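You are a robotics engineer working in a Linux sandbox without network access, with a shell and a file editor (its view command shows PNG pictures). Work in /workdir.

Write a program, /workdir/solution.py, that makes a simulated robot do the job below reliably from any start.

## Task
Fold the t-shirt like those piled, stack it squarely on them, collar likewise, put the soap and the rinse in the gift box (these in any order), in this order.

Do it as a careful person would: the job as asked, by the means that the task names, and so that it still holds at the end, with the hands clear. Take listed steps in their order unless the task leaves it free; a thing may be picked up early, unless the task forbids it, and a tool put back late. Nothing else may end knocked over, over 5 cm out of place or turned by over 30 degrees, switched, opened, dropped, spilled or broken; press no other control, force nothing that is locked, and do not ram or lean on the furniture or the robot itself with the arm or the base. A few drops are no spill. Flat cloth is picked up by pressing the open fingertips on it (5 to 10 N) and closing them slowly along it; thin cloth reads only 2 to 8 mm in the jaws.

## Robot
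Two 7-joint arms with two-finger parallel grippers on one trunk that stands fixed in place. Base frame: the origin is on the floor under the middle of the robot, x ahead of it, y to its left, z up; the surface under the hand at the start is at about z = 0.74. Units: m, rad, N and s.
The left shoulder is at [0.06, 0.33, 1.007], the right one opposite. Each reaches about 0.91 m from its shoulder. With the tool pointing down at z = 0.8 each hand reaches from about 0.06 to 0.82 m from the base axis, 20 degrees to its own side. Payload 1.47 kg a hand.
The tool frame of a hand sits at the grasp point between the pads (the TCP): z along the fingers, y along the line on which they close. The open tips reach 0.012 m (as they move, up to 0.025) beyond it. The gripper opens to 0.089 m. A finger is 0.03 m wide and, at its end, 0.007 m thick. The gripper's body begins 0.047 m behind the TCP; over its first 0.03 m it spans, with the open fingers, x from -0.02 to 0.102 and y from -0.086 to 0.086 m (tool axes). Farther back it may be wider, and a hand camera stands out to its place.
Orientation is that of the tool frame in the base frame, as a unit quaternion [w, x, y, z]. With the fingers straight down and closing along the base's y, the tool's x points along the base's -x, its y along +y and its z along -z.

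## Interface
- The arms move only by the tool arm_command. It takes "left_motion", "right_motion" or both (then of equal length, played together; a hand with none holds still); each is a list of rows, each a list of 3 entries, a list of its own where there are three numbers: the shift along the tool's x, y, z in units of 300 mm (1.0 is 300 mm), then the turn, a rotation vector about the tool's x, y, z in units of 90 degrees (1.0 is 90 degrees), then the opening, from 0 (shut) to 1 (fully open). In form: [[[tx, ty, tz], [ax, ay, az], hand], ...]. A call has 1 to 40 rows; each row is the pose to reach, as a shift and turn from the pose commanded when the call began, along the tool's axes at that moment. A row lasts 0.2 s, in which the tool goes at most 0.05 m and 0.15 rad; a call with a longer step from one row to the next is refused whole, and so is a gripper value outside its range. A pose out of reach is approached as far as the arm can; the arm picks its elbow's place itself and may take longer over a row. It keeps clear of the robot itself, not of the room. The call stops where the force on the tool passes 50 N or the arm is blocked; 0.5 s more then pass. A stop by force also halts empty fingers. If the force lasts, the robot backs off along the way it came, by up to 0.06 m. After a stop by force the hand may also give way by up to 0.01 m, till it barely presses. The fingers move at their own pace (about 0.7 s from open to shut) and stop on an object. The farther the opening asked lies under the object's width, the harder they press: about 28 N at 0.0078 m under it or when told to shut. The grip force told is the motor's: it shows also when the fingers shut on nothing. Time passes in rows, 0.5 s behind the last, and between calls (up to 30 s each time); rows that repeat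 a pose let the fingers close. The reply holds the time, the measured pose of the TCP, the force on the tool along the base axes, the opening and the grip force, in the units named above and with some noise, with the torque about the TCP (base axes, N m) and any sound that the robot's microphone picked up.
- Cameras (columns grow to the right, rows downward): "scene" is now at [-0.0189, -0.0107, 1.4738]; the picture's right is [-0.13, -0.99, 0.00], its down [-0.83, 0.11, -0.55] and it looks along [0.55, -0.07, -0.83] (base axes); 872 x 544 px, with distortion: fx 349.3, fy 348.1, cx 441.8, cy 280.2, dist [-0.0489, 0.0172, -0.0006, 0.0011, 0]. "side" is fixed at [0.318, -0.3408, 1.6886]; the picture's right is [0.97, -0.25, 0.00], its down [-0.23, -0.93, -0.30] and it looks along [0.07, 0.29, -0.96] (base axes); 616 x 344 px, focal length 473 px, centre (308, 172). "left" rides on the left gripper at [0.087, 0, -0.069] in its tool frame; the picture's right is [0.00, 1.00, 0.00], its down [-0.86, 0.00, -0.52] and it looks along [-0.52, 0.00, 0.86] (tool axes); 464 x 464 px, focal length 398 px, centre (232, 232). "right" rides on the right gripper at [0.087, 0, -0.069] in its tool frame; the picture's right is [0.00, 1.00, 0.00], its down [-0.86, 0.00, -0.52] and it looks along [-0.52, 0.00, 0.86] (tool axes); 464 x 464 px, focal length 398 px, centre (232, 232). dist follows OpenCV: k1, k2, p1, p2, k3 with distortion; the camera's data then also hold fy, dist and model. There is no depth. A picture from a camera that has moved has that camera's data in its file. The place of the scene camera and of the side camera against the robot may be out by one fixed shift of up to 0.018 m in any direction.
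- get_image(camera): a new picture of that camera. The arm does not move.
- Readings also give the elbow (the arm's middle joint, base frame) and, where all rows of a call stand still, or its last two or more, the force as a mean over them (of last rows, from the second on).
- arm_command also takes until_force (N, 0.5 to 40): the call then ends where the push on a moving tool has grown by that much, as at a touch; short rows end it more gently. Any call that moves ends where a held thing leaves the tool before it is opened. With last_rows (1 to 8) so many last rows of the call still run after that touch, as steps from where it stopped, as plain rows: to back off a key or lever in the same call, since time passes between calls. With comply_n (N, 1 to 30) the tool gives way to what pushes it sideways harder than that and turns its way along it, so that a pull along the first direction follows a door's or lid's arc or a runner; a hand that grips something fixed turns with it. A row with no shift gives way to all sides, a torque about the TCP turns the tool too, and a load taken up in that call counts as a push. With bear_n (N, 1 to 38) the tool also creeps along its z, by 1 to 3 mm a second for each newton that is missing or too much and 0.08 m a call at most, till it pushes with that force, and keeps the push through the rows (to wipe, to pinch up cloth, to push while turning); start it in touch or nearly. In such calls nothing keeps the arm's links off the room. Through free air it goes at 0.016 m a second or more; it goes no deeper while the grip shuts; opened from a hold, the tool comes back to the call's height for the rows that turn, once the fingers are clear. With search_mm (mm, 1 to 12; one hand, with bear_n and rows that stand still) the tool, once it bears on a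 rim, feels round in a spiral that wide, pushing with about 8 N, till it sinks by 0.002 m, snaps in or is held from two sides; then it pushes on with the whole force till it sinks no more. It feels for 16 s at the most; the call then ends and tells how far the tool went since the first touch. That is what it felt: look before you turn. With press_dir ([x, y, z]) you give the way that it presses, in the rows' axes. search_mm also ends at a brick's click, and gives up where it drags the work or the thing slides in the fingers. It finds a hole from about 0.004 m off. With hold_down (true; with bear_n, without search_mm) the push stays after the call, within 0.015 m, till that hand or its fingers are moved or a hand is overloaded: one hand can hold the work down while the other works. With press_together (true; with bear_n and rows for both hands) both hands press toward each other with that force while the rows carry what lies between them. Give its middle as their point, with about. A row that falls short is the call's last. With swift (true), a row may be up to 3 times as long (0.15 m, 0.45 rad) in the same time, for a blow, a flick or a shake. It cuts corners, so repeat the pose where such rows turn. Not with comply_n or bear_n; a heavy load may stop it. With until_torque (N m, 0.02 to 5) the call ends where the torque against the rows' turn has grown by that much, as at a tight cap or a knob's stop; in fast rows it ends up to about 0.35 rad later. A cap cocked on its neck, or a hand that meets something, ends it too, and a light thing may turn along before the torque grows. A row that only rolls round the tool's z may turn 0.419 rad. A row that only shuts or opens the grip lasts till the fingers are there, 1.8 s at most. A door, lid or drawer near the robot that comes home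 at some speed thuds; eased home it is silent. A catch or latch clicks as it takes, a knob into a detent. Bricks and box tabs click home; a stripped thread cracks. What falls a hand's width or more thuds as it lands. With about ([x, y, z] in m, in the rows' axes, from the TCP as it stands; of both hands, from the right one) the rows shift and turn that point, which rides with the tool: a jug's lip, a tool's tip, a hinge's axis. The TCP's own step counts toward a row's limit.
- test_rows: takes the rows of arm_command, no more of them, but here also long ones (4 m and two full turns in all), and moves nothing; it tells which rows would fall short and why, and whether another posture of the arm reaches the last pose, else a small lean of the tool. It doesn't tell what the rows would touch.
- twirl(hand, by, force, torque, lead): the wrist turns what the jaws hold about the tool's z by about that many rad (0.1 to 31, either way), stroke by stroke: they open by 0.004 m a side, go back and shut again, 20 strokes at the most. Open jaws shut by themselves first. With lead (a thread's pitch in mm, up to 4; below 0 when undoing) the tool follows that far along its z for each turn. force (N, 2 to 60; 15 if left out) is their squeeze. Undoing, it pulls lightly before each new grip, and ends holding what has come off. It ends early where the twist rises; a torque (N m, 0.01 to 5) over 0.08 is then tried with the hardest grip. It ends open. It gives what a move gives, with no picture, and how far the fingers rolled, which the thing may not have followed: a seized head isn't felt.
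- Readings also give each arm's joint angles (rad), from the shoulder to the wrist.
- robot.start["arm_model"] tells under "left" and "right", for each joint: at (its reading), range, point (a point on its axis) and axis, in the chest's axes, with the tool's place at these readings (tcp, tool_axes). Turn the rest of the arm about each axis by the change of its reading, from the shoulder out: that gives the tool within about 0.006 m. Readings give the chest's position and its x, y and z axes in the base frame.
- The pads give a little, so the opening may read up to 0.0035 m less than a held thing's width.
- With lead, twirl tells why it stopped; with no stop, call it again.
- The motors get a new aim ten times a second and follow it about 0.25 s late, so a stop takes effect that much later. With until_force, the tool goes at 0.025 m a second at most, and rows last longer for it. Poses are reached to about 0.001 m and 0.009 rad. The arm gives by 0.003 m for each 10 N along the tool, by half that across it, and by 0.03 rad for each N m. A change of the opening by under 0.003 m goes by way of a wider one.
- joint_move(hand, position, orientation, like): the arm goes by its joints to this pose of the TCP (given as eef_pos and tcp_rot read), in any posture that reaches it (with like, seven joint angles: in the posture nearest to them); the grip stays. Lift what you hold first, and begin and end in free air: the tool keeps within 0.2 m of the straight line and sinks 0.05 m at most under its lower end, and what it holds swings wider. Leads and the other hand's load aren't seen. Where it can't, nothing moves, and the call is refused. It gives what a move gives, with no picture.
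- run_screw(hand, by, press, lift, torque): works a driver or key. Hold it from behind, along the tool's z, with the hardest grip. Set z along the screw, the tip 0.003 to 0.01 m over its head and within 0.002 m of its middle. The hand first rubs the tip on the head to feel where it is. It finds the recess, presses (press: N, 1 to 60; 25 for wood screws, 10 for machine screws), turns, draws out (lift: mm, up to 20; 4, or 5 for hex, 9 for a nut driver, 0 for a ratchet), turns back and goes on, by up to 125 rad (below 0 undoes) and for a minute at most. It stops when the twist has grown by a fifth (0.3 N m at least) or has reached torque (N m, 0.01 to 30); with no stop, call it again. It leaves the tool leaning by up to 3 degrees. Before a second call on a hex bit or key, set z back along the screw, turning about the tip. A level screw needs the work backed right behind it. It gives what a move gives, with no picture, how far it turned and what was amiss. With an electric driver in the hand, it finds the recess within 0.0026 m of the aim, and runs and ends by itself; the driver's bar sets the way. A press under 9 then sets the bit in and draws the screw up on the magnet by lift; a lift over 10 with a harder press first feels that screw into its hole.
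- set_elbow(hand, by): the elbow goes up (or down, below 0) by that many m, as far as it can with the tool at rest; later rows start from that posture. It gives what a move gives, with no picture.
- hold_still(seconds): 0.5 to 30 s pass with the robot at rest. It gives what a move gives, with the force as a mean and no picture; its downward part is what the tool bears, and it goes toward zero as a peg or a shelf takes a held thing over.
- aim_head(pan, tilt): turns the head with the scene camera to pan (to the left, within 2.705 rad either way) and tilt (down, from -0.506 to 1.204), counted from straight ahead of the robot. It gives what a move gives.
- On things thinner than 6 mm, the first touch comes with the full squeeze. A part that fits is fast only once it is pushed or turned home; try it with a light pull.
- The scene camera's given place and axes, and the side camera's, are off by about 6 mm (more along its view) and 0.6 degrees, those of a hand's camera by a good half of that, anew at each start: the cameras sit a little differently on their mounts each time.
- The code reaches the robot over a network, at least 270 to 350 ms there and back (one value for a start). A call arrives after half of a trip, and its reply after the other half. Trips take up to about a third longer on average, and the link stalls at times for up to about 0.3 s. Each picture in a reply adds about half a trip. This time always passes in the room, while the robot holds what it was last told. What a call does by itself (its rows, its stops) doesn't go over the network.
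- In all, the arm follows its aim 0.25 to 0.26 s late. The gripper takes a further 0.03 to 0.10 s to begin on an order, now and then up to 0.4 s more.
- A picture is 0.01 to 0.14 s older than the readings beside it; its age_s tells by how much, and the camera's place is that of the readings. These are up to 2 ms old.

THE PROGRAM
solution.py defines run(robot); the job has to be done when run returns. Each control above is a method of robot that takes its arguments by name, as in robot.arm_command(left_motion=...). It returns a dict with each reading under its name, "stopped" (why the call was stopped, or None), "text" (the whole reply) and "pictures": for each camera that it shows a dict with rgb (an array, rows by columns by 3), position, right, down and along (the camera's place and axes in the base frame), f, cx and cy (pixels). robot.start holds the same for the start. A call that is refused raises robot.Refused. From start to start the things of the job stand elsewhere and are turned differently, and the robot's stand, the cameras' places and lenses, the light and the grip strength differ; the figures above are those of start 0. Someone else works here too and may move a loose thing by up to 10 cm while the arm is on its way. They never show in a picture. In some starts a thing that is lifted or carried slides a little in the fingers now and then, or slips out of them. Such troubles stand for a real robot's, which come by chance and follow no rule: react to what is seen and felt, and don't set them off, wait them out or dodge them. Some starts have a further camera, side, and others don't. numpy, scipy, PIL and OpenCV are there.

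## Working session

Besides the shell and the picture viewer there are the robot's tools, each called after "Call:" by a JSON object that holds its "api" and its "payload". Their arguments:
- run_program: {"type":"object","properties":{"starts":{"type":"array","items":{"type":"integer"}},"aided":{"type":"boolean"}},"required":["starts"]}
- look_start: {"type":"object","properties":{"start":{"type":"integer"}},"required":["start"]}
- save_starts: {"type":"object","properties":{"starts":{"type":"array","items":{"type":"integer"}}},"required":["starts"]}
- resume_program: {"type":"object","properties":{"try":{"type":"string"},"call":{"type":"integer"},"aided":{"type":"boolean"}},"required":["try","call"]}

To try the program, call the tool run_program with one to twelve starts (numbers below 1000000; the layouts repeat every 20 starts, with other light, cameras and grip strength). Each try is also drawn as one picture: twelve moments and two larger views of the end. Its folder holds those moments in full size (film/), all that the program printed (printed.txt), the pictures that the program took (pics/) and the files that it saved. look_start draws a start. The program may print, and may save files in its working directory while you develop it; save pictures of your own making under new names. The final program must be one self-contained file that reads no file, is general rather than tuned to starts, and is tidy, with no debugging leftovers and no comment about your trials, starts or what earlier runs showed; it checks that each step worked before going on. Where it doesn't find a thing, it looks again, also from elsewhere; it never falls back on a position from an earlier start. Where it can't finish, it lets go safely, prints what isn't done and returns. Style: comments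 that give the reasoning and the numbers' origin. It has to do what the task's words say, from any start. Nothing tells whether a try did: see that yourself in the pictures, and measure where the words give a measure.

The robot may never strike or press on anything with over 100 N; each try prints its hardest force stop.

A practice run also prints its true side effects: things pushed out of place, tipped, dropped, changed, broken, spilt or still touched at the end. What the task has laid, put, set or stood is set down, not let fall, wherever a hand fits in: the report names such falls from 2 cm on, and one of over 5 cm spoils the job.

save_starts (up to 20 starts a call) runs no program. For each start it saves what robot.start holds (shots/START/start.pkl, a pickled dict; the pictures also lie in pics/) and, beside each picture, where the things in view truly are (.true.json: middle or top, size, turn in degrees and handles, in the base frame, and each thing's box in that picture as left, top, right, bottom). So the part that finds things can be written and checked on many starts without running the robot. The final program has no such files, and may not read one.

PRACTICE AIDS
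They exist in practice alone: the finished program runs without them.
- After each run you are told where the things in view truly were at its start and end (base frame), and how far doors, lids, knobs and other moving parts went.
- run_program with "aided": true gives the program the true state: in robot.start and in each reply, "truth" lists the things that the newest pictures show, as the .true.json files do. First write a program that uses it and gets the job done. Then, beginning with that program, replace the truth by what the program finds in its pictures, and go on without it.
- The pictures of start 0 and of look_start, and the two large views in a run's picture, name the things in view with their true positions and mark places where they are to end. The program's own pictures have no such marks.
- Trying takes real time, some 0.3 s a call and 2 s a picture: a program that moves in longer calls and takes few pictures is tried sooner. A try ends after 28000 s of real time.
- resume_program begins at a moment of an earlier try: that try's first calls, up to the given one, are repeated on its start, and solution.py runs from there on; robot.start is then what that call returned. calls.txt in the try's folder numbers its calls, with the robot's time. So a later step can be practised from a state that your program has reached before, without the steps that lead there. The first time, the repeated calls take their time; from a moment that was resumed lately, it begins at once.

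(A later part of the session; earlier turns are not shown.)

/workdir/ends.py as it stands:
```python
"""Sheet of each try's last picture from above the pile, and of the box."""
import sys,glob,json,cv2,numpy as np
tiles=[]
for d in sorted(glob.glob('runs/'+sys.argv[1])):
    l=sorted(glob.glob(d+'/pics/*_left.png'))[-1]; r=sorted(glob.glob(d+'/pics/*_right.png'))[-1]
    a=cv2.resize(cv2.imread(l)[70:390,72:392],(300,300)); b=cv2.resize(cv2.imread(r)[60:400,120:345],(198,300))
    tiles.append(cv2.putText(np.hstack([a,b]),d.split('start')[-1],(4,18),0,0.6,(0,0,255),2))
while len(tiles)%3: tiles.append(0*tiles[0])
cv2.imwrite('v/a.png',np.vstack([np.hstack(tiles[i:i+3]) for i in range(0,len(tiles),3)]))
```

Call:
{"api": "run_program", "payload": {"starts": [594,596,604,605,606,607,608,609,610,611,612,613]}}

```text
start 594: the program ran to its end; ended at 515 s after 231 calls; force stops 0; side effects: none; picture: runs/043_start594/film.png
truly, at the start (base frame, m): tie-dyed t-shirt middle [0.555, -0.084, 0.772], its own corners (two of the hem, then the upper outer ends) [[0.634, -0.08, 0.741], [0.562, -0.088, 0.741], [0.506, 0.014, 0.741], [0.61, -0.161, 0.741]], the middle of its top edge [0.471, -0.062, 0.745], 21% lying open; soap middle [0.682, -0.353, 0.761], turned 8.0 degrees; gift box top [0.524, -0.321, 0.753], turned -179.0 degrees; rinse middle [0.65, -0.227, 0.776], turned 119.0 degrees; folded stock shirt middle [0.522, 0.219, 0.801], turned -97.0 degrees; folded stock shirt middle [0.52, 0.213, 0.78], turned -95.0 degrees; gift box middle [0.524, -0.321, 0.766], turned -179.0 degrees; gift board middle [0.518, -0.383, 0.744], turned -90.0 degrees; folded stock shirt middle [0.53, 0.211, 0.759], turned -98.0 degrees; market board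 middle [0.526, 0.217, 0.744], turned -97.0 degrees
truly, at the end (base frame, m): tie-dyed t-shirt middle [0.519, 0.228, 0.823], its own corners (two of the hem, then the upper outer ends) [[0.594, 0.229, 0.819], [0.598, 0.183, 0.822], [0.568, 0.21, 0.826], [0.564, 0.288, 0.82]], the middle of its top edge [0.638, 0.237, 0.812], 29% lying open; soap middle [0.554, -0.318, 0.765], turned -1.0 degrees; gift box top [0.551, -0.308, 0.752], turned -179.0 degrees; rinse middle [0.548, -0.254, 0.783], turned -132.0 degrees; bandana middle [0.686, -0.56, 0.765], its own corners [[0.665, -0.58, 0.741], [0.592, -0.507, 0.747], [0.672, -0.609, 0.765], [0.808, -0.566, 0.741]], 17% lying open; gift box middle [0.551, -0.307, 0.765], turned -179.0 degrees; gift board middle [0.522, -0.395, 0.744], turned -89.0 degrees; folded stock shirt middle [0.522, 0.221, 0.801], turned -97.0 degrees; folded stock shirt middle [0.521, 0.213, 0.78], turned -95.0 degrees; folded stock shirt middle [0.531, 0.211, 0.759], turned -98.0 degrees; market board middle [0.526, 0.217, 0.744], turned -97.0 degrees

start 596: the program ran to its end; ended at 438 s after 185 calls; force stops 0; side effects: none; picture: runs/043_start596/film.png
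truly, at the start (base frame, m): tie-dyed t-shirt middle [0.611, -0.016, 0.772], its own corners (two of the hem, then the upper outer ends) [[0.532, -0.02, 0.741], [0.604, -0.012, 0.741], [0.66, -0.114, 0.741], [0.556, 0.061, 0.741]], the middle of its top edge [0.695, -0.038, 0.745], 20% lying open; soap middle [0.711, -0.371, 0.761], turned 47.0 degrees; gift box top [0.519, -0.339, 0.753], turned -89.0 degrees; rinse middle [0.698, -0.204, 0.758], turned -178.0 degrees; gift box middle [0.519, -0.339, 0.766], turned -89.0 degrees; gift board middle [0.589, -0.337, 0.744], turned -89.0 degrees; folded stock shirt middle [0.551, 0.356, 0.801], turned -72.0 degrees; folded stock shirt middle [0.552, 0.351, 0.78], turned -71.0 degrees; folded stock shirt middle [0.561, 0.361, 0.759], turned -74.0 degrees; market board middle [0.556, 0.357, 0.744], turned -73.0 degrees
truly, at the end (base frame, m): tie-dyed t-shirt middle [0.549, 0.357, 0.825], its own corners (two of the hem, then the upper outer ends) [[0.613, 0.4, 0.829], [0.613, 0.373, 0.823], [0.584, 0.333, 0.827], [0.569, 0.424, 0.82]], the middle of its top edge [0.659, 0.386, 0.813], 29% lying open; soap middle [0.489, -0.349, 0.765], turned 92.0 degrees; gift box top [0.52, -0.339, 0.753], turned -89.0 degrees; rinse middle [0.551, -0.339, 0.771], turned 2.0 degrees; folded stock shirt middle [0.551, 0.356, 0.801], turned -73.0 degrees; folded stock shirt middle [0.552, 0.351, 0.78], turned -71.0 degrees; bandana middle [0.736, -0.51, 0.765], its own corners [[0.715, -0.53, 0.741], [0.642, -0.457, 0.747], [0.722, -0.559, 0.765], [0.859, -0.516, 0.741]], 17% lying open; folded stock shirt middle [0.561, 0.361, 0.759], turned -74.0 degrees; gift board middle [0.589, -0.337, 0.744], turned -89.0 degrees; market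 board middle [0.556, 0.357, 0.744], turned -73.0 degrees; gift box middle [0.52, -0.339, 0.766], turned -89.0 degrees

start 604: the program ran to its end; ended at 477 s after 217 calls; force stops 0; side effects: none; picture: runs/043_start604/film.png
truly, at the start (base frame, m): tie-dyed t-shirt middle [0.461, 0.034, 0.772], its own corners (two of the hem, then the upper outer ends) [[0.382, 0.03, 0.741], [0.454, 0.038, 0.741], [0.51, -0.064, 0.741], [0.406, 0.111, 0.741]], the middle of its top edge [0.545, 0.012, 0.745], 20% lying open; soap middle [0.454, -0.135, 0.752], turned 34.0 degrees; gift box top [0.355, -0.31, 0.753], turned -88.0 degrees; rinse middle [0.472, -0.336, 0.785], turned -168.0 degrees; bandana middle [0.586, -0.46, 0.765], its own corners [[0.565, -0.48, 0.741], [0.492, -0.407, 0.747], [0.572, -0.509, 0.765], [0.708, -0.466, 0.741]], 17% lying open; gift board middle [0.425, -0.308, 0.744], turned -88.0 degrees; gift box middle [0.355, -0.31, 0.766], turned -88.0 degrees; folded stock shirt middle [0.421, 0.338, 0.801], turned -68.0 degrees; folded stock shirt middle [0.422, 0.332, 0.78], turned -67.0 degrees
truly, at the end (base frame, m): tie-dyed t-shirt middle [0.419, 0.334, 0.825], its own corners (two of the hem, then the upper outer ends) [[0.492, 0.362, 0.821], [0.483, 0.354, 0.824], [0.48, 0.285, 0.82], [0.407, 0.394, 0.83]], the middle of its top edge [0.521, 0.385, 0.813], 28% lying open; soap middle [0.327, -0.322, 0.765], turned 92.0 degrees; gift box top [0.356, -0.31, 0.753], turned -88.0 degrees; rinse middle [0.393, -0.295, 0.789], turned -144.0 degrees; bandana middle [0.586, -0.46, 0.765], its own corners [[0.565, -0.48, 0.741], [0.492, -0.407, 0.747], [0.572, -0.509, 0.765], [0.708, -0.466, 0.741]], 17%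 lying open; folded stock shirt middle [0.421, 0.337, 0.801], turned -68.0 degrees; folded stock shirt middle [0.422, 0.332, 0.78], turned -67.0 degrees; folded stock shirt middle [0.43, 0.339, 0.759], turned -70.0 degrees; market board middle [0.425, 0.338, 0.744], turned -68.0 degrees; gift board middle [0.425, -0.308, 0.744], turned -88.0 degrees; gift box middle [0.356, -0.31, 0.766], turned -88.0 degrees

start 605: the program ran to its end; ended at 1508 s after 549 calls; force stops 0; side effects: none; picture: runs/043_start605/film.png
truly, at the start (base frame, m): tie-dyed t-shirt middle [0.461, 0.084, 0.772], its own corners (two of the hem, then the upper outer ends) [[0.382, 0.08, 0.741], [0.454, 0.088, 0.741], [0.51, -0.014, 0.741], [0.406, 0.161, 0.741]], the middle of its top edge [0.545, 0.062, 0.745], 20% lying open; soap middle [0.596, -0.143, 0.757], turned 165.0 degrees; gift box top [0.34, -0.207, 0.753], turned -97.0 degrees; rinse middle [0.466, -0.158, 0.785], turned -150.0 degrees; gift box middle [0.34, -0.207, 0.766], turned -97.0 degrees; gift board middle [0.409, -0.215, 0.744], turned -97.0 degrees; bandana middle [0.586, -0.41, 0.765], its own corners [[0.565, -0.43, 0.741], [0.492, -0.357, 0.747], [0.572, -0.459, 0.765], [0.708, -0.416, 0.741]], 17% lying open
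truly, at the end (base frame, m): tie-dyed t-shirt middle [0.408, 0.477, 0.827], its own corners (two of the hem, then the upper outer ends) [[0.517, 0.53, 0.829], [0.486, 0.426, 0.836], [0.429, 0.437, 0.835], [0.427, 0.552, 0.831]], the middle of its top edge [0.499, 0.416, 0.838], 27% lying open; soap middle [0.369, -0.171, 0.765], turned 60.0 degrees; gift box top [0.35, -0.136, 0.753], turned -120.0 degrees; rinse middle [0.317, -0.129, 0.789], turned 170.0 degrees; bandana middle [0.586, -0.41, 0.765], its own corners [[0.565, -0.43, 0.741], [0.492, -0.357, 0.747], [0.572, -0.459, 0.765], [0.708, -0.416, 0.741]], 17% lying open; folded stock shirt middle [0.409, 0.479, 0.801], turned -104.0 degrees; folded stock shirt middle [0.407, 0.474, 0.78], turned -103.0 degrees; folded stock shirt middle [0.417, 0.473, 0.759], turned -106.0 degrees; market board middle [0.414, 0.478, 0.744], turned -104.0 degrees; gift board middle [0.409, -0.215, 0.744], turned -97.0 degrees
Not done: put the gift box back in its place.

start 606: the program ran to its end; ended at 437 s after 188 calls; force stops 0; side effects: none; picture: runs/043_start606/film.png
truly, at the start (base frame, m): tie-dyed t-shirt middle [0.455, 0.016, 0.772], its own corners (two of the hem, then the upper outer ends) [[0.534, 0.021, 0.741], [0.462, 0.012, 0.741], [0.406, 0.114, 0.741], [0.51, -0.061, 0.741]], the middle of its top edge [0.371, 0.038, 0.745], 21% lying open; soap middle [0.596, -0.292, 0.759], turned -88.0 degrees; gift box top [0.348, -0.273, 0.753], turned -88.0 degrees; rinse middle [0.564, -0.217, 0.785], turned -61.0 degrees; gift box middle [0.348, -0.273, 0.766], turned -88.0 degrees; gift board middle [0.418, -0.271, 0.744], turned -88.0 degrees; bandana middle [0.586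, -0.46, 0.765], its own corners [[0.565, -0.48, 0.741], [0.492, -0.407, 0.747], [0.572, -0.509, 0.765], [0.708, -0.466, 0.741]], 17% lying open
truly, at the end (base frame, m): tie-dyed t-shirt middle [0.419, 0.418, 0.827], its own corners (two of the hem, then the upper outer ends) [[0.536, 0.435, 0.819], [0.493, 0.396, 0.827], [0.433, 0.374, 0.821], [0.43, 0.435, 0.833]], the middle of its top edge [0.524, 0.399, 0.824], 26% lying open; soap middle [0.319, -0.293, 0.765], turned -87.0 degrees; gift box top [0.348, -0.273, 0.753], turned -88.0 degrees; rinse middle [0.386, -0.284, 0.789], turned -36.0 degrees; bandana middle [0.586, -0.46, 0.765], its own corners [[0.565, -0.48, 0.741], [0.492, -0.407, 0.747], [0.572, -0.509, 0.765], [0.708, -0.466, 0.741]], 17% lying open; folded stock shirt middle [0.423, 0.417, 0.801], turned -108.0 degrees; folded stock shirt middle [0.42, 0.411, 0.78], turned -107.0 degrees; folded stock shirt middle [0.43, 0.413, 0.759], turned -110.0 degrees; market board middle [0.427, 0.414, 0.744], turned -109.0 degrees; gift board middle [0.418, -0.271, 0.744], turned -88.0 degrees; gift box middle [0.348, -0.273, 0.766], turned -88.0 degrees

start 607: the program ran to its end; ended at 388 s after 175 calls; force stops 0; side effects: none; picture: runs/043_start607/film.png
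truly, at the start (base frame, m): tie-dyed t-shirt middle [0.555, -0.084, 0.772], its own corners (two of the hem, then the upper outer ends) [[0.634, -0.079, 0.741], [0.562, -0.088, 0.741], [0.506, 0.014, 0.741], [0.61, -0.161, 0.741]], the middle of its top edge [0.471, -0.062, 0.745], 21% lying open; soap middle [0.658, -0.453, 0.761], turned 30.0 degrees; gift box top [0.463, -0.405, 0.753], turned -88.0 degrees; rinse middle [0.657, -0.297, 0.776], turned 76.0 degrees; gift box middle [0.463, -0.405, 0.766], turned -88.0 degrees; gift board middle [0.533, -0.403, 0.744], turned -88.0 degrees; bandana middle [0.686, -0.56, 0.765], its own corners [[0.665, -0.58, 0.741], [0.592, -0.507, 0.747], [0.672, -0.609, 0.765], [0.809, -0.566, 0.741]], 17% lying open
truly, at the end (base frame, m): tie-dyed t-shirt middle [0.54, 0.325, 0.825], its own corners (two of the hem, then the upper outer ends) [[0.646, 0.377, 0.822], [0.615, 0.32, 0.828], [0.549, 0.333, 0.829], [0.572, 0.342, 0.821]], the middle of its top edge [0.644, 0.311, 0.819], 26% lying open; soap middle [0.437, -0.419, 0.765], turned 91.0 degrees; gift box top [0.463, -0.405, 0.753], turned -88.0 degrees; rinse middle [0.501, -0.409, 0.789], turned 101.0 degrees; folded stock shirt middle [0.535, 0.323, 0.801], turned -93.0 degrees; folded stock shirt middle [0.535, 0.317, 0.78], turned -92.0 degrees; bandana middle [0.686, -0.56, 0.765], its own corners [[0.665, -0.58, 0.741], [0.592, -0.507, 0.747], [0.672, -0.609, 0.765], [0.809, -0.566, 0.741]], 17% lying open; folded stock shirt middle [0.545, 0.318, 0.759], turned -94.0 degrees; gift board middle [0.533, -0.403, 0.744], turned -88.0 degrees; market board middle [0.544, 0.321, 0.744], turned -92.0 degrees; gift box middle [0.463, -0.405, 0.766], turned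 -88.0 degrees

start 608: the program ran to its end; ended at 387 s after 168 calls; force stops 0; side effects: none; picture: runs/043_start608/film.png
truly, at the start (base frame, m): tie-dyed t-shirt middle [0.455, -0.034, 0.772], its own corners (two of the hem, then the upper outer ends) [[0.534, -0.029, 0.741], [0.462, -0.038, 0.741], [0.406, 0.064, 0.741], [0.51, -0.111, 0.741]], the middle of its top edge [0.371, -0.012, 0.745], 21% lying open; soap middle [0.586, -0.302, 0.758], turned -127.0 degrees; gift box top [0.332, -0.334, 0.753], turned -92.0 degrees; rinse middle [0.398, -0.469, 0.758], turned 174.0 degrees; gift box middle [0.332, -0.334, 0.766], turned -92.0 degrees; gift board middle [0.402, -0.337, 0.744], turned -92.0 degrees; bandana middle [0.586, -0.51, 0.765], its own corners [[0.565, -0.53, 0.741], [0.492, -0.457, 0.747], [0.572, -0.559, 0.765], [0.709, -0.516, 0.741]], 17% lying open
truly, at the end (base frame, m): tie-dyed t-shirt middle [0.433, 0.365, 0.823], its own corners (two of the hem, then the upper outer ends) [[0.535, 0.376, 0.82], [0.476, 0.336, 0.816], [0.472, 0.327, 0.83], [0.495, 0.402, 0.821]], the middle of its top edge [0.541, 0.32, 0.813], 32% lying open; soap middle [0.367, -0.35, 0.765], turned -92.0 degrees; gift box top [0.332, -0.334, 0.753], turned -92.0 degrees; rinse middle [0.302, -0.311, 0.771], turned -3.0 degrees; bandana middle [0.586, -0.51, 0.765], its own corners [[0.565, -0.53, 0.741], [0.492, -0.457, 0.747], [0.572, -0.559, 0.765], [0.709, -0.516, 0.741]], 17% lying open; folded stock shirt middle [0.437, 0.366, 0.801], turned -115.0 degrees; folded stock shirt middle [0.434, 0.361, 0.78], turned -114.0 degrees; folded stock shirt middle [0.443, 0.366, 0.759], turned -116.0 degrees; market board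 middle [0.44, 0.363, 0.744], turned -115.0 degrees; gift board middle [0.402, -0.337, 0.744], turned -92.0 degrees; gift box middle [0.332, -0.334, 0.766], turned -92.0 degrees

start 609: the program ran to its end; ended at 477 s after 207 calls; force stops 0; side effects: none; picture: runs/043_start609/film.png
truly, at the start (base frame, m): tie-dyed t-shirt middle [0.561, -0.066, 0.772], its own corners (two of the hem, then the upper outer ends) [[0.482, -0.07, 0.741], [0.554, -0.062, 0.741], [0.61, -0.164, 0.741], [0.506, 0.011, 0.741]], the middle of its top edge [0.645, -0.088, 0.745], 20% lying open; soap middle [0.696, -0.45, 0.758], turned 87.0 degrees; gift box top [0.446, -0.399, 0.753], turned -93.0 degrees; rinse middle [0.599, -0.464, 0.785], turned -41.0 degrees; gift box middle [0.446, -0.399, 0.766], turned -93.0 degrees; gift board middle [0.516, -0.403, 0.744], turned -93.0 degrees; folded stock shirt middle [0.506, 0.214, 0.801], turned -106.0 degrees
truly, at the end (base frame, m): tie-dyed t-shirt middle [0.505, 0.21, 0.824], its own corners (two of the hem, then the upper outer ends) [[0.627, 0.235, 0.822], [0.573, 0.178, 0.825], [0.526, 0.151, 0.822], [0.535, 0.271, 0.821]], the middle of its top edge [0.601, 0.174, 0.818], 28% lying open; soap middle [0.403, -0.409, 0.765], turned 177.0 degrees; gift box top [0.445, -0.403, 0.753], turned -90.0 degrees; rinse middle [0.467, -0.406, 0.789], turned 53.0 degrees; bandana middle [0.686, -0.56, 0.765], its own corners [[0.665, -0.58, 0.741], [0.592, -0.507, 0.747], [0.672, -0.609, 0.765], [0.808, -0.566, 0.741]], 17% lying open; gift board middle [0.518, -0.416, 0.744], turned -90.0 degrees; folded stock shirt middle [0.506, 0.214, 0.801], turned -106.0 degrees; gift box middle [0.445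, -0.403, 0.766], turned -90.0 degrees; folded stock shirt middle [0.503, 0.208, 0.78], turned -105.0 degrees; folded stock shirt middle [0.513, 0.208, 0.759], turned -108.0 degrees; market board middle [0.51, 0.211, 0.744], turned -106.0 degrees

start 610: the program ran to its end; ended at 440 s after 203 calls; force stops 0; side effects: none; picture: runs/043_start610/film.png
truly, at the start (base frame, m): tie-dyed t-shirt middle [0.461, -0.066, 0.772], its own corners (two of the hem, then the upper outer ends) [[0.382, -0.07, 0.741], [0.454, -0.062, 0.741], [0.51, -0.164, 0.741], [0.406, 0.011, 0.741]], the middle of its top edge [0.545, -0.088, 0.745], 20% lying open; soap middle [0.458, -0.242, 0.752], turned 67.0 degrees; gift box top [0.372, -0.39, 0.753], turned -93.0 degrees; rinse middle [0.489, -0.342, 0.785], turned -112.0 degrees; gift box middle [0.372, -0.39, 0.766], turned -93.0 degrees; folded stock shirt middle [0.414, 0.282, 0.801], turned -81.0 degrees; gift board middle [0.442, -0.394, 0.744], turned -93.0 degrees; folded stock shirt middle [0.414, 0.276, 0.78], turned -80.0 degrees; bandana middle [0.586, -0.56, 0.765], its own corners [[0.565, -0.58, 0.741], [0.492, -0.507, 0.747], [0.572, -0.609, 0.765], [0.708, -0.566, 0.741]], 17% lying open; folded stock shirt middle [0.425, 0.288, 0.759], turned -82.0 degrees; market board middle [0.418, 0.282, 0.744], turned -81.0 degrees
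truly, at the end (base frame, m): tie-dyed t-shirt middle [0.417, 0.281, 0.824], its own corners (two of the hem, then the upper outer ends) [[0.493, 0.315, 0.821], [0.503, 0.236, 0.827], [0.46, 0.213, 0.821], [0.431, 0.33, 0.82]], the middle of its top edge [0.521, 0.313, 0.812], 28% lying open; soap middle [0.391, -0.416, 0.765], turned 69.0 degrees; gift box top [0.37, -0.391, 0.753], turned -111.0 degrees; rinse middle [0.339, -0.371, 0.789], turned -98.0 degrees; bandana middle [0.586, -0.56, 0.765], its own corners [[0.565, -0.58, 0.741], [0.492, -0.507, 0.747], [0.572, -0.609, 0.765], [0.708, -0.566, 0.741]], 17% lying open; gift board middle [0.442, -0.394, 0.744], turned -93.0 degrees; folded stock shirt middle [0.413, 0.282, 0.801], turned -81.0 degrees; folded stock shirt middle [0.414, 0.276, 0.78], turned -80.0 degrees; folded stock shirt middle [0.424, 0.288, 0.759], turned -82.0 degrees; market board middle [0.418, 0.282, 0.744], turned -81.0 degrees; gift box middle [0.37, -0.391, 0.766], turned -111.0 degrees

start 611: the program ran to its end; ended at 390 s after 167 calls; force stops 0; side effects: none; picture: runs/043_start611/film.png
truly, at the start (base frame, m): tie-dyed t-shirt middle [0.461, 0.084, 0.772], its own corners (two of the hem, then the upper outer ends) [[0.382, 0.08, 0.741], [0.454, 0.088, 0.741], [0.51, -0.014, 0.741], [0.406, 0.161, 0.741]], the middle of its top edge [0.545, 0.062, 0.745], 20% lying open; soap middle [0.471, -0.241, 0.761], turned -74.0 degrees; gift box top [0.476, -0.123, 0.75], turned -80.0 degrees; rinse middle [0.705, -0.3, 0.776], turned -85.0 degrees; bandana middle [0.586, -0.41, 0.765], its own corners [[0.565, -0.43, 0.741], [0.492, -0.357, 0.747], [0.572, -0.459, 0.765], [0.708, -0.416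, 0.741]], 17% lying open; gift board middle [0.403, -0.243, 0.744], turned -92.0 degrees; gift box middle [0.476, -0.122, 0.763], turned -80.0 degrees; folded stock shirt middle [0.401, 0.429, 0.801], turned -107.0 degrees; folded stock shirt middle [0.399, 0.424, 0.78], turned -106.0 degrees
truly, at the end (base frame, m): tie-dyed t-shirt middle [0.398, 0.433, 0.824], its own corners (two of the hem, then the upper outer ends) [[0.497, 0.447, 0.816], [0.469, 0.403, 0.823], [0.443, 0.418, 0.816], [0.438, 0.485, 0.828]], the middle of its top edge [0.506, 0.397, 0.813], 29% lying open; soap middle [0.389, -0.393, 0.752], turned -73.0 degrees; gift box top [0.437, -0.252, 0.753], turned -80.0 degrees; rinse middle [0.705, -0.3, 0.776], turned -85.0 degrees; bandana middle [0.586, -0.41, 0.765], its own corners [[0.565, -0.43, 0.741], [0.492, -0.357, 0.747], [0.572, -0.459, 0.765], [0.708, -0.416, 0.741]], 17% lying open; folded stock shirt middle [0.401, 0.429, 0.801], turned -107.0 degrees; folded stock shirt middle [0.399, 0.424, 0.78], turned -106.0 degrees; folded stock shirt middle [0.408, 0.424, 0.759], turned -108.0 degrees; market board middle [0.405, 0.427, 0.744], turned -107.0 degrees; gift box middle [0.437, -0.252, 0.766], turned -80.0 degrees; gift board middle [0.403, -0.243, 0.744], turned -92.0 degrees
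Stopped: the t-shirt is not to be seen.
Not done: fold the t-shirt and stack it on the pile; put the soap and the rinse in the gift box; put the gift box back in its place.

start 612: the program ran to its end; ended at 412 s after 183 calls; force stops 0; side effects: none; picture: runs/043_start612/film.png
truly, at the start (base frame, m): tie-dyed t-shirt middle [0.505, 0.016, 0.772], its own corners (two of the hem, then the upper outer ends) [[0.584, 0.021, 0.741], [0.512, 0.012, 0.741], [0.456, 0.114, 0.741], [0.56, -0.061, 0.741]], the middle of its top edge [0.421, 0.038, 0.745], 21% lying open; soap middle [0.537, -0.272, 0.761], turned 150.0 degrees; gift box top [0.398, -0.283, 0.753], turned -90.0 degrees; rinse middle [0.689, -0.236, 0.758], turned 89.0 degrees; bandana middle [0.636, -0.46, 0.765], its own corners [[0.615, -0.48, 0.741], [0.542, -0.407, 0.747], [0.622, -0.509, 0.765], [0.758, -0.466, 0.741]], 17% lying open; gift box middle [0.398, -0.283, 0.766], turned -90.0 degrees; gift board middle [0.468, -0.283, 0.744], turned -90.0 degrees
truly, at the end (base frame, m): tie-dyed t-shirt middle [0.417, 0.394, 0.826], its own corners (two of the hem, then the upper outer ends) [[0.506, 0.405, 0.819], [0.505, 0.361, 0.817], [0.417, 0.36, 0.824], [0.45, 0.444, 0.821]], the middle of its top edge [0.522, 0.364, 0.82], 25% lying open; soap middle [0.432, -0.299, 0.765], turned 88.0 degrees; gift box top [0.398, -0.283, 0.753], turned -90.0 degrees; rinse middle [0.363, -0.269, 0.771], turned 0.0 degrees; bandana middle [0.636, -0.46, 0.765], its own corners [[0.615, -0.48, 0.741], [0.542, -0.407, 0.747], [0.622, -0.509, 0.765], [0.758, -0.466, 0.741]], 17% lying open; folded stock shirt middle [0.418, 0.396, 0.801], turned -95.0 degrees; folded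 stock shirt middle [0.417, 0.389, 0.78], turned -94.0 degrees; folded stock shirt middle [0.427, 0.389, 0.759], turned -96.0 degrees; gift board middle [0.468, -0.283, 0.744], turned -90.0 degrees; market board middle [0.423, 0.393, 0.744], turned -95.0 degrees; gift box middle [0.398, -0.283, 0.766], turned -90.0 degrees

start 613: the program ran to its end; ended at 397 s after 168 calls; force stops 0; side effects: none; picture: runs/043_start613/film.png
truly, at the start (base frame, m): tie-dyed t-shirt middle [0.461, 0.034, 0.772], its own corners (two of the hem, then the upper outer ends) [[0.382, 0.03, 0.741], [0.454, 0.038, 0.741], [0.51, -0.064, 0.741], [0.406, 0.111, 0.741]], the middle of its top edge [0.545, 0.012, 0.745], 20% lying open; soap middle [0.476, -0.292, 0.761], turned 77.0 degrees; gift box top [0.352, -0.275, 0.753], turned -101.0 degrees; rinse middle [0.584, -0.291, 0.785], turned 124.0 degrees; bandana middle [0.586, -0.46, 0.765], its own corners [[0.565, -0.48, 0.741], [0.492, -0.407, 0.747], [0.572, -0.509, 0.765], [0.708, -0.466, 0.741]], 17% lying open; gift board middle [0.421, -0.289, 0.744], turned -101.0 degrees; gift box middle [0.352, -0.275, 0.766], turned -101.0 degrees; folded stock shirt middle [0.422, 0.349, 0.801], turned -87.0 degrees; folded stock shirt middle [0.422, 0.343, 0.78], turned -86.0 degrees; folded stock shirt middle [0.434, 0.35, 0.759], turned -89.0 degrees
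truly, at the end (base frame, m): tie-dyed t-shirt middle [0.419, 0.348, 0.826], its own corners (two of the hem, then the upper outer ends) [[0.492, 0.346, 0.83], [0.487, 0.324, 0.822], [0.465, 0.344, 0.826], [0.439, 0.388, 0.827]], the middle of its top edge [0.532, 0.357, 0.812], 27% lying open; soap middle [0.382, -0.304, 0.765], turned 78.0 degrees; gift box top [0.353, -0.276, 0.753], turned -101.0 degrees; rinse middle [0.317, -0.282, 0.789], turned 112.0 degrees; bandana middle [0.586, -0.46, 0.765], its own corners [[0.565, -0.48, 0.741], [0.492, -0.407, 0.747], [0.572, -0.509, 0.765], [0.708, -0.466, 0.741]], 17% lying open; folded stock shirt middle [0.419, 0.349, 0.801], turned -88.0 degrees; folded stock shirt middle [0.419, 0.343, 0.78], turned -86.0 degrees; folded stock shirt middle [0.431, 0.349, 0.759], turned -89.0 degrees; market board middle [0.426, 0.348, 0.744], turned -88.0 degrees; gift board middle [0.421, -0.289, 0.744], turned -101.0 degrees; gift box middle [0.353, -0.276, 0.766], turned -101.0 degrees
```

```bash
cd /workdir; md5sum solution.py final_v5.py runs/043_start613/solution.py; timeout 40 python ends.py '043_*'
```

```text
caf14378e076237fd347a241bbebc3c5  solution.py
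caf14378e076237fd347a241bbebc3c5  final_v5.py
caf14378e076237fd347a241bbebc3c5  runs/043_start613/solution.py
```

View /workdir/v/a.png

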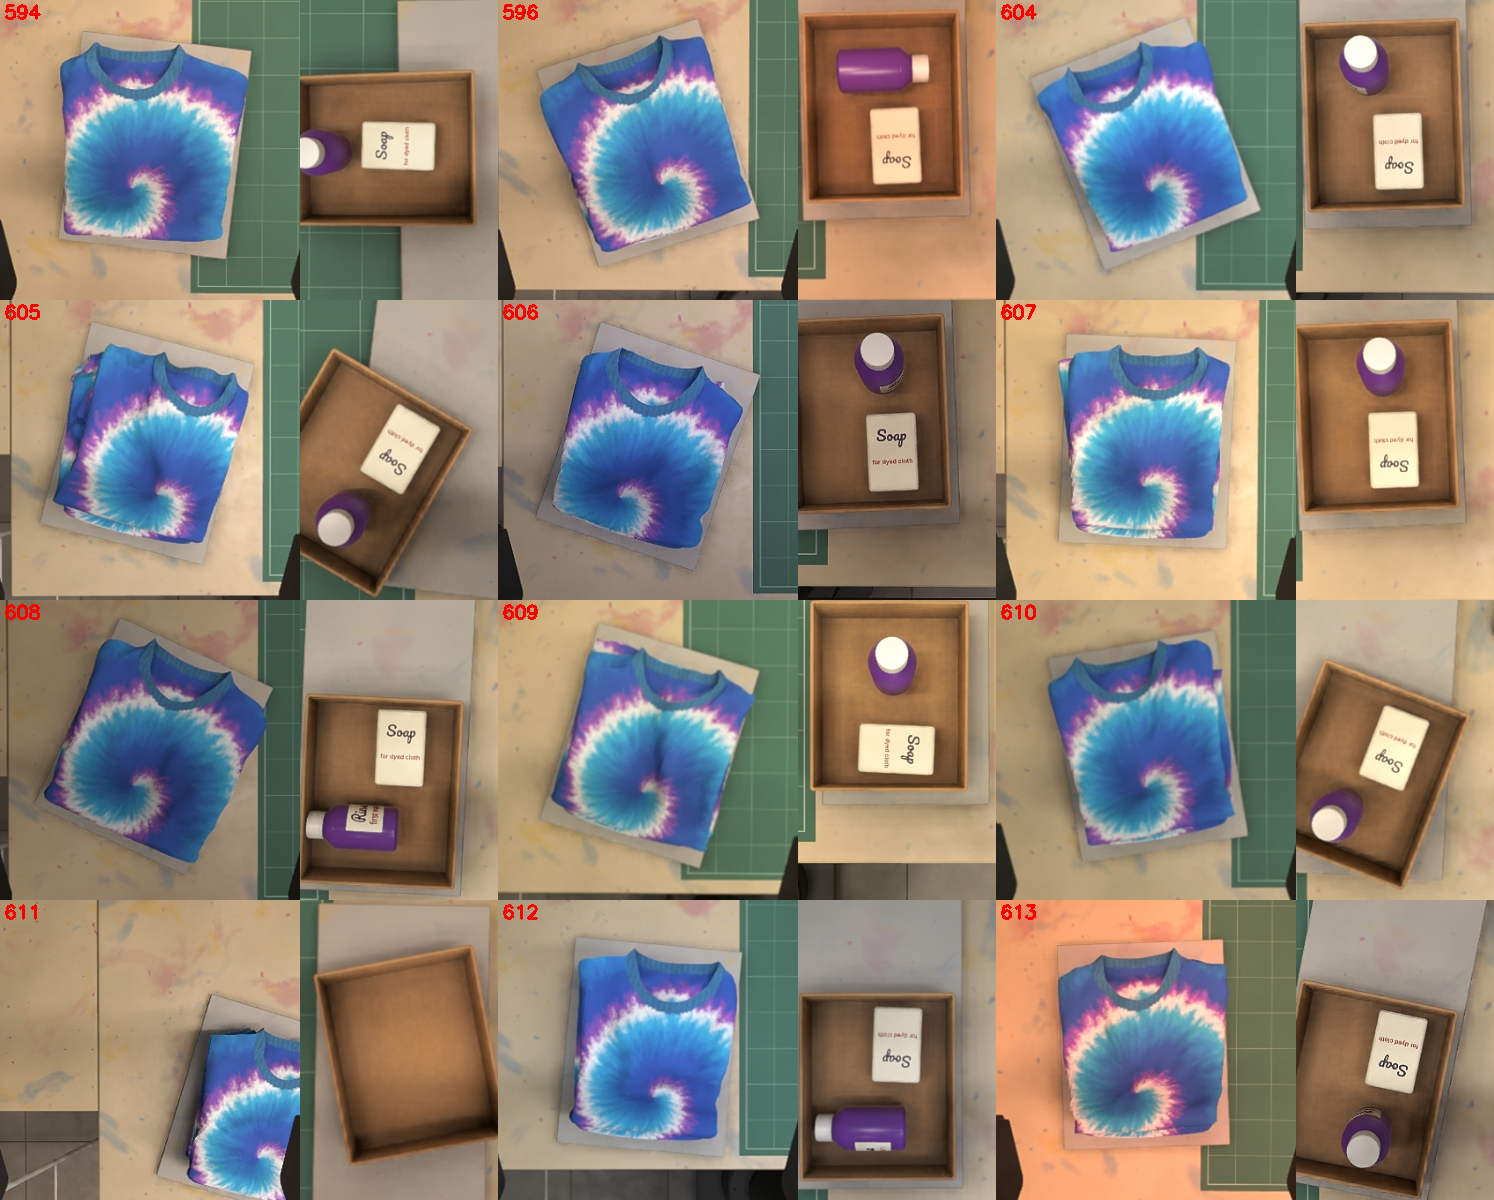

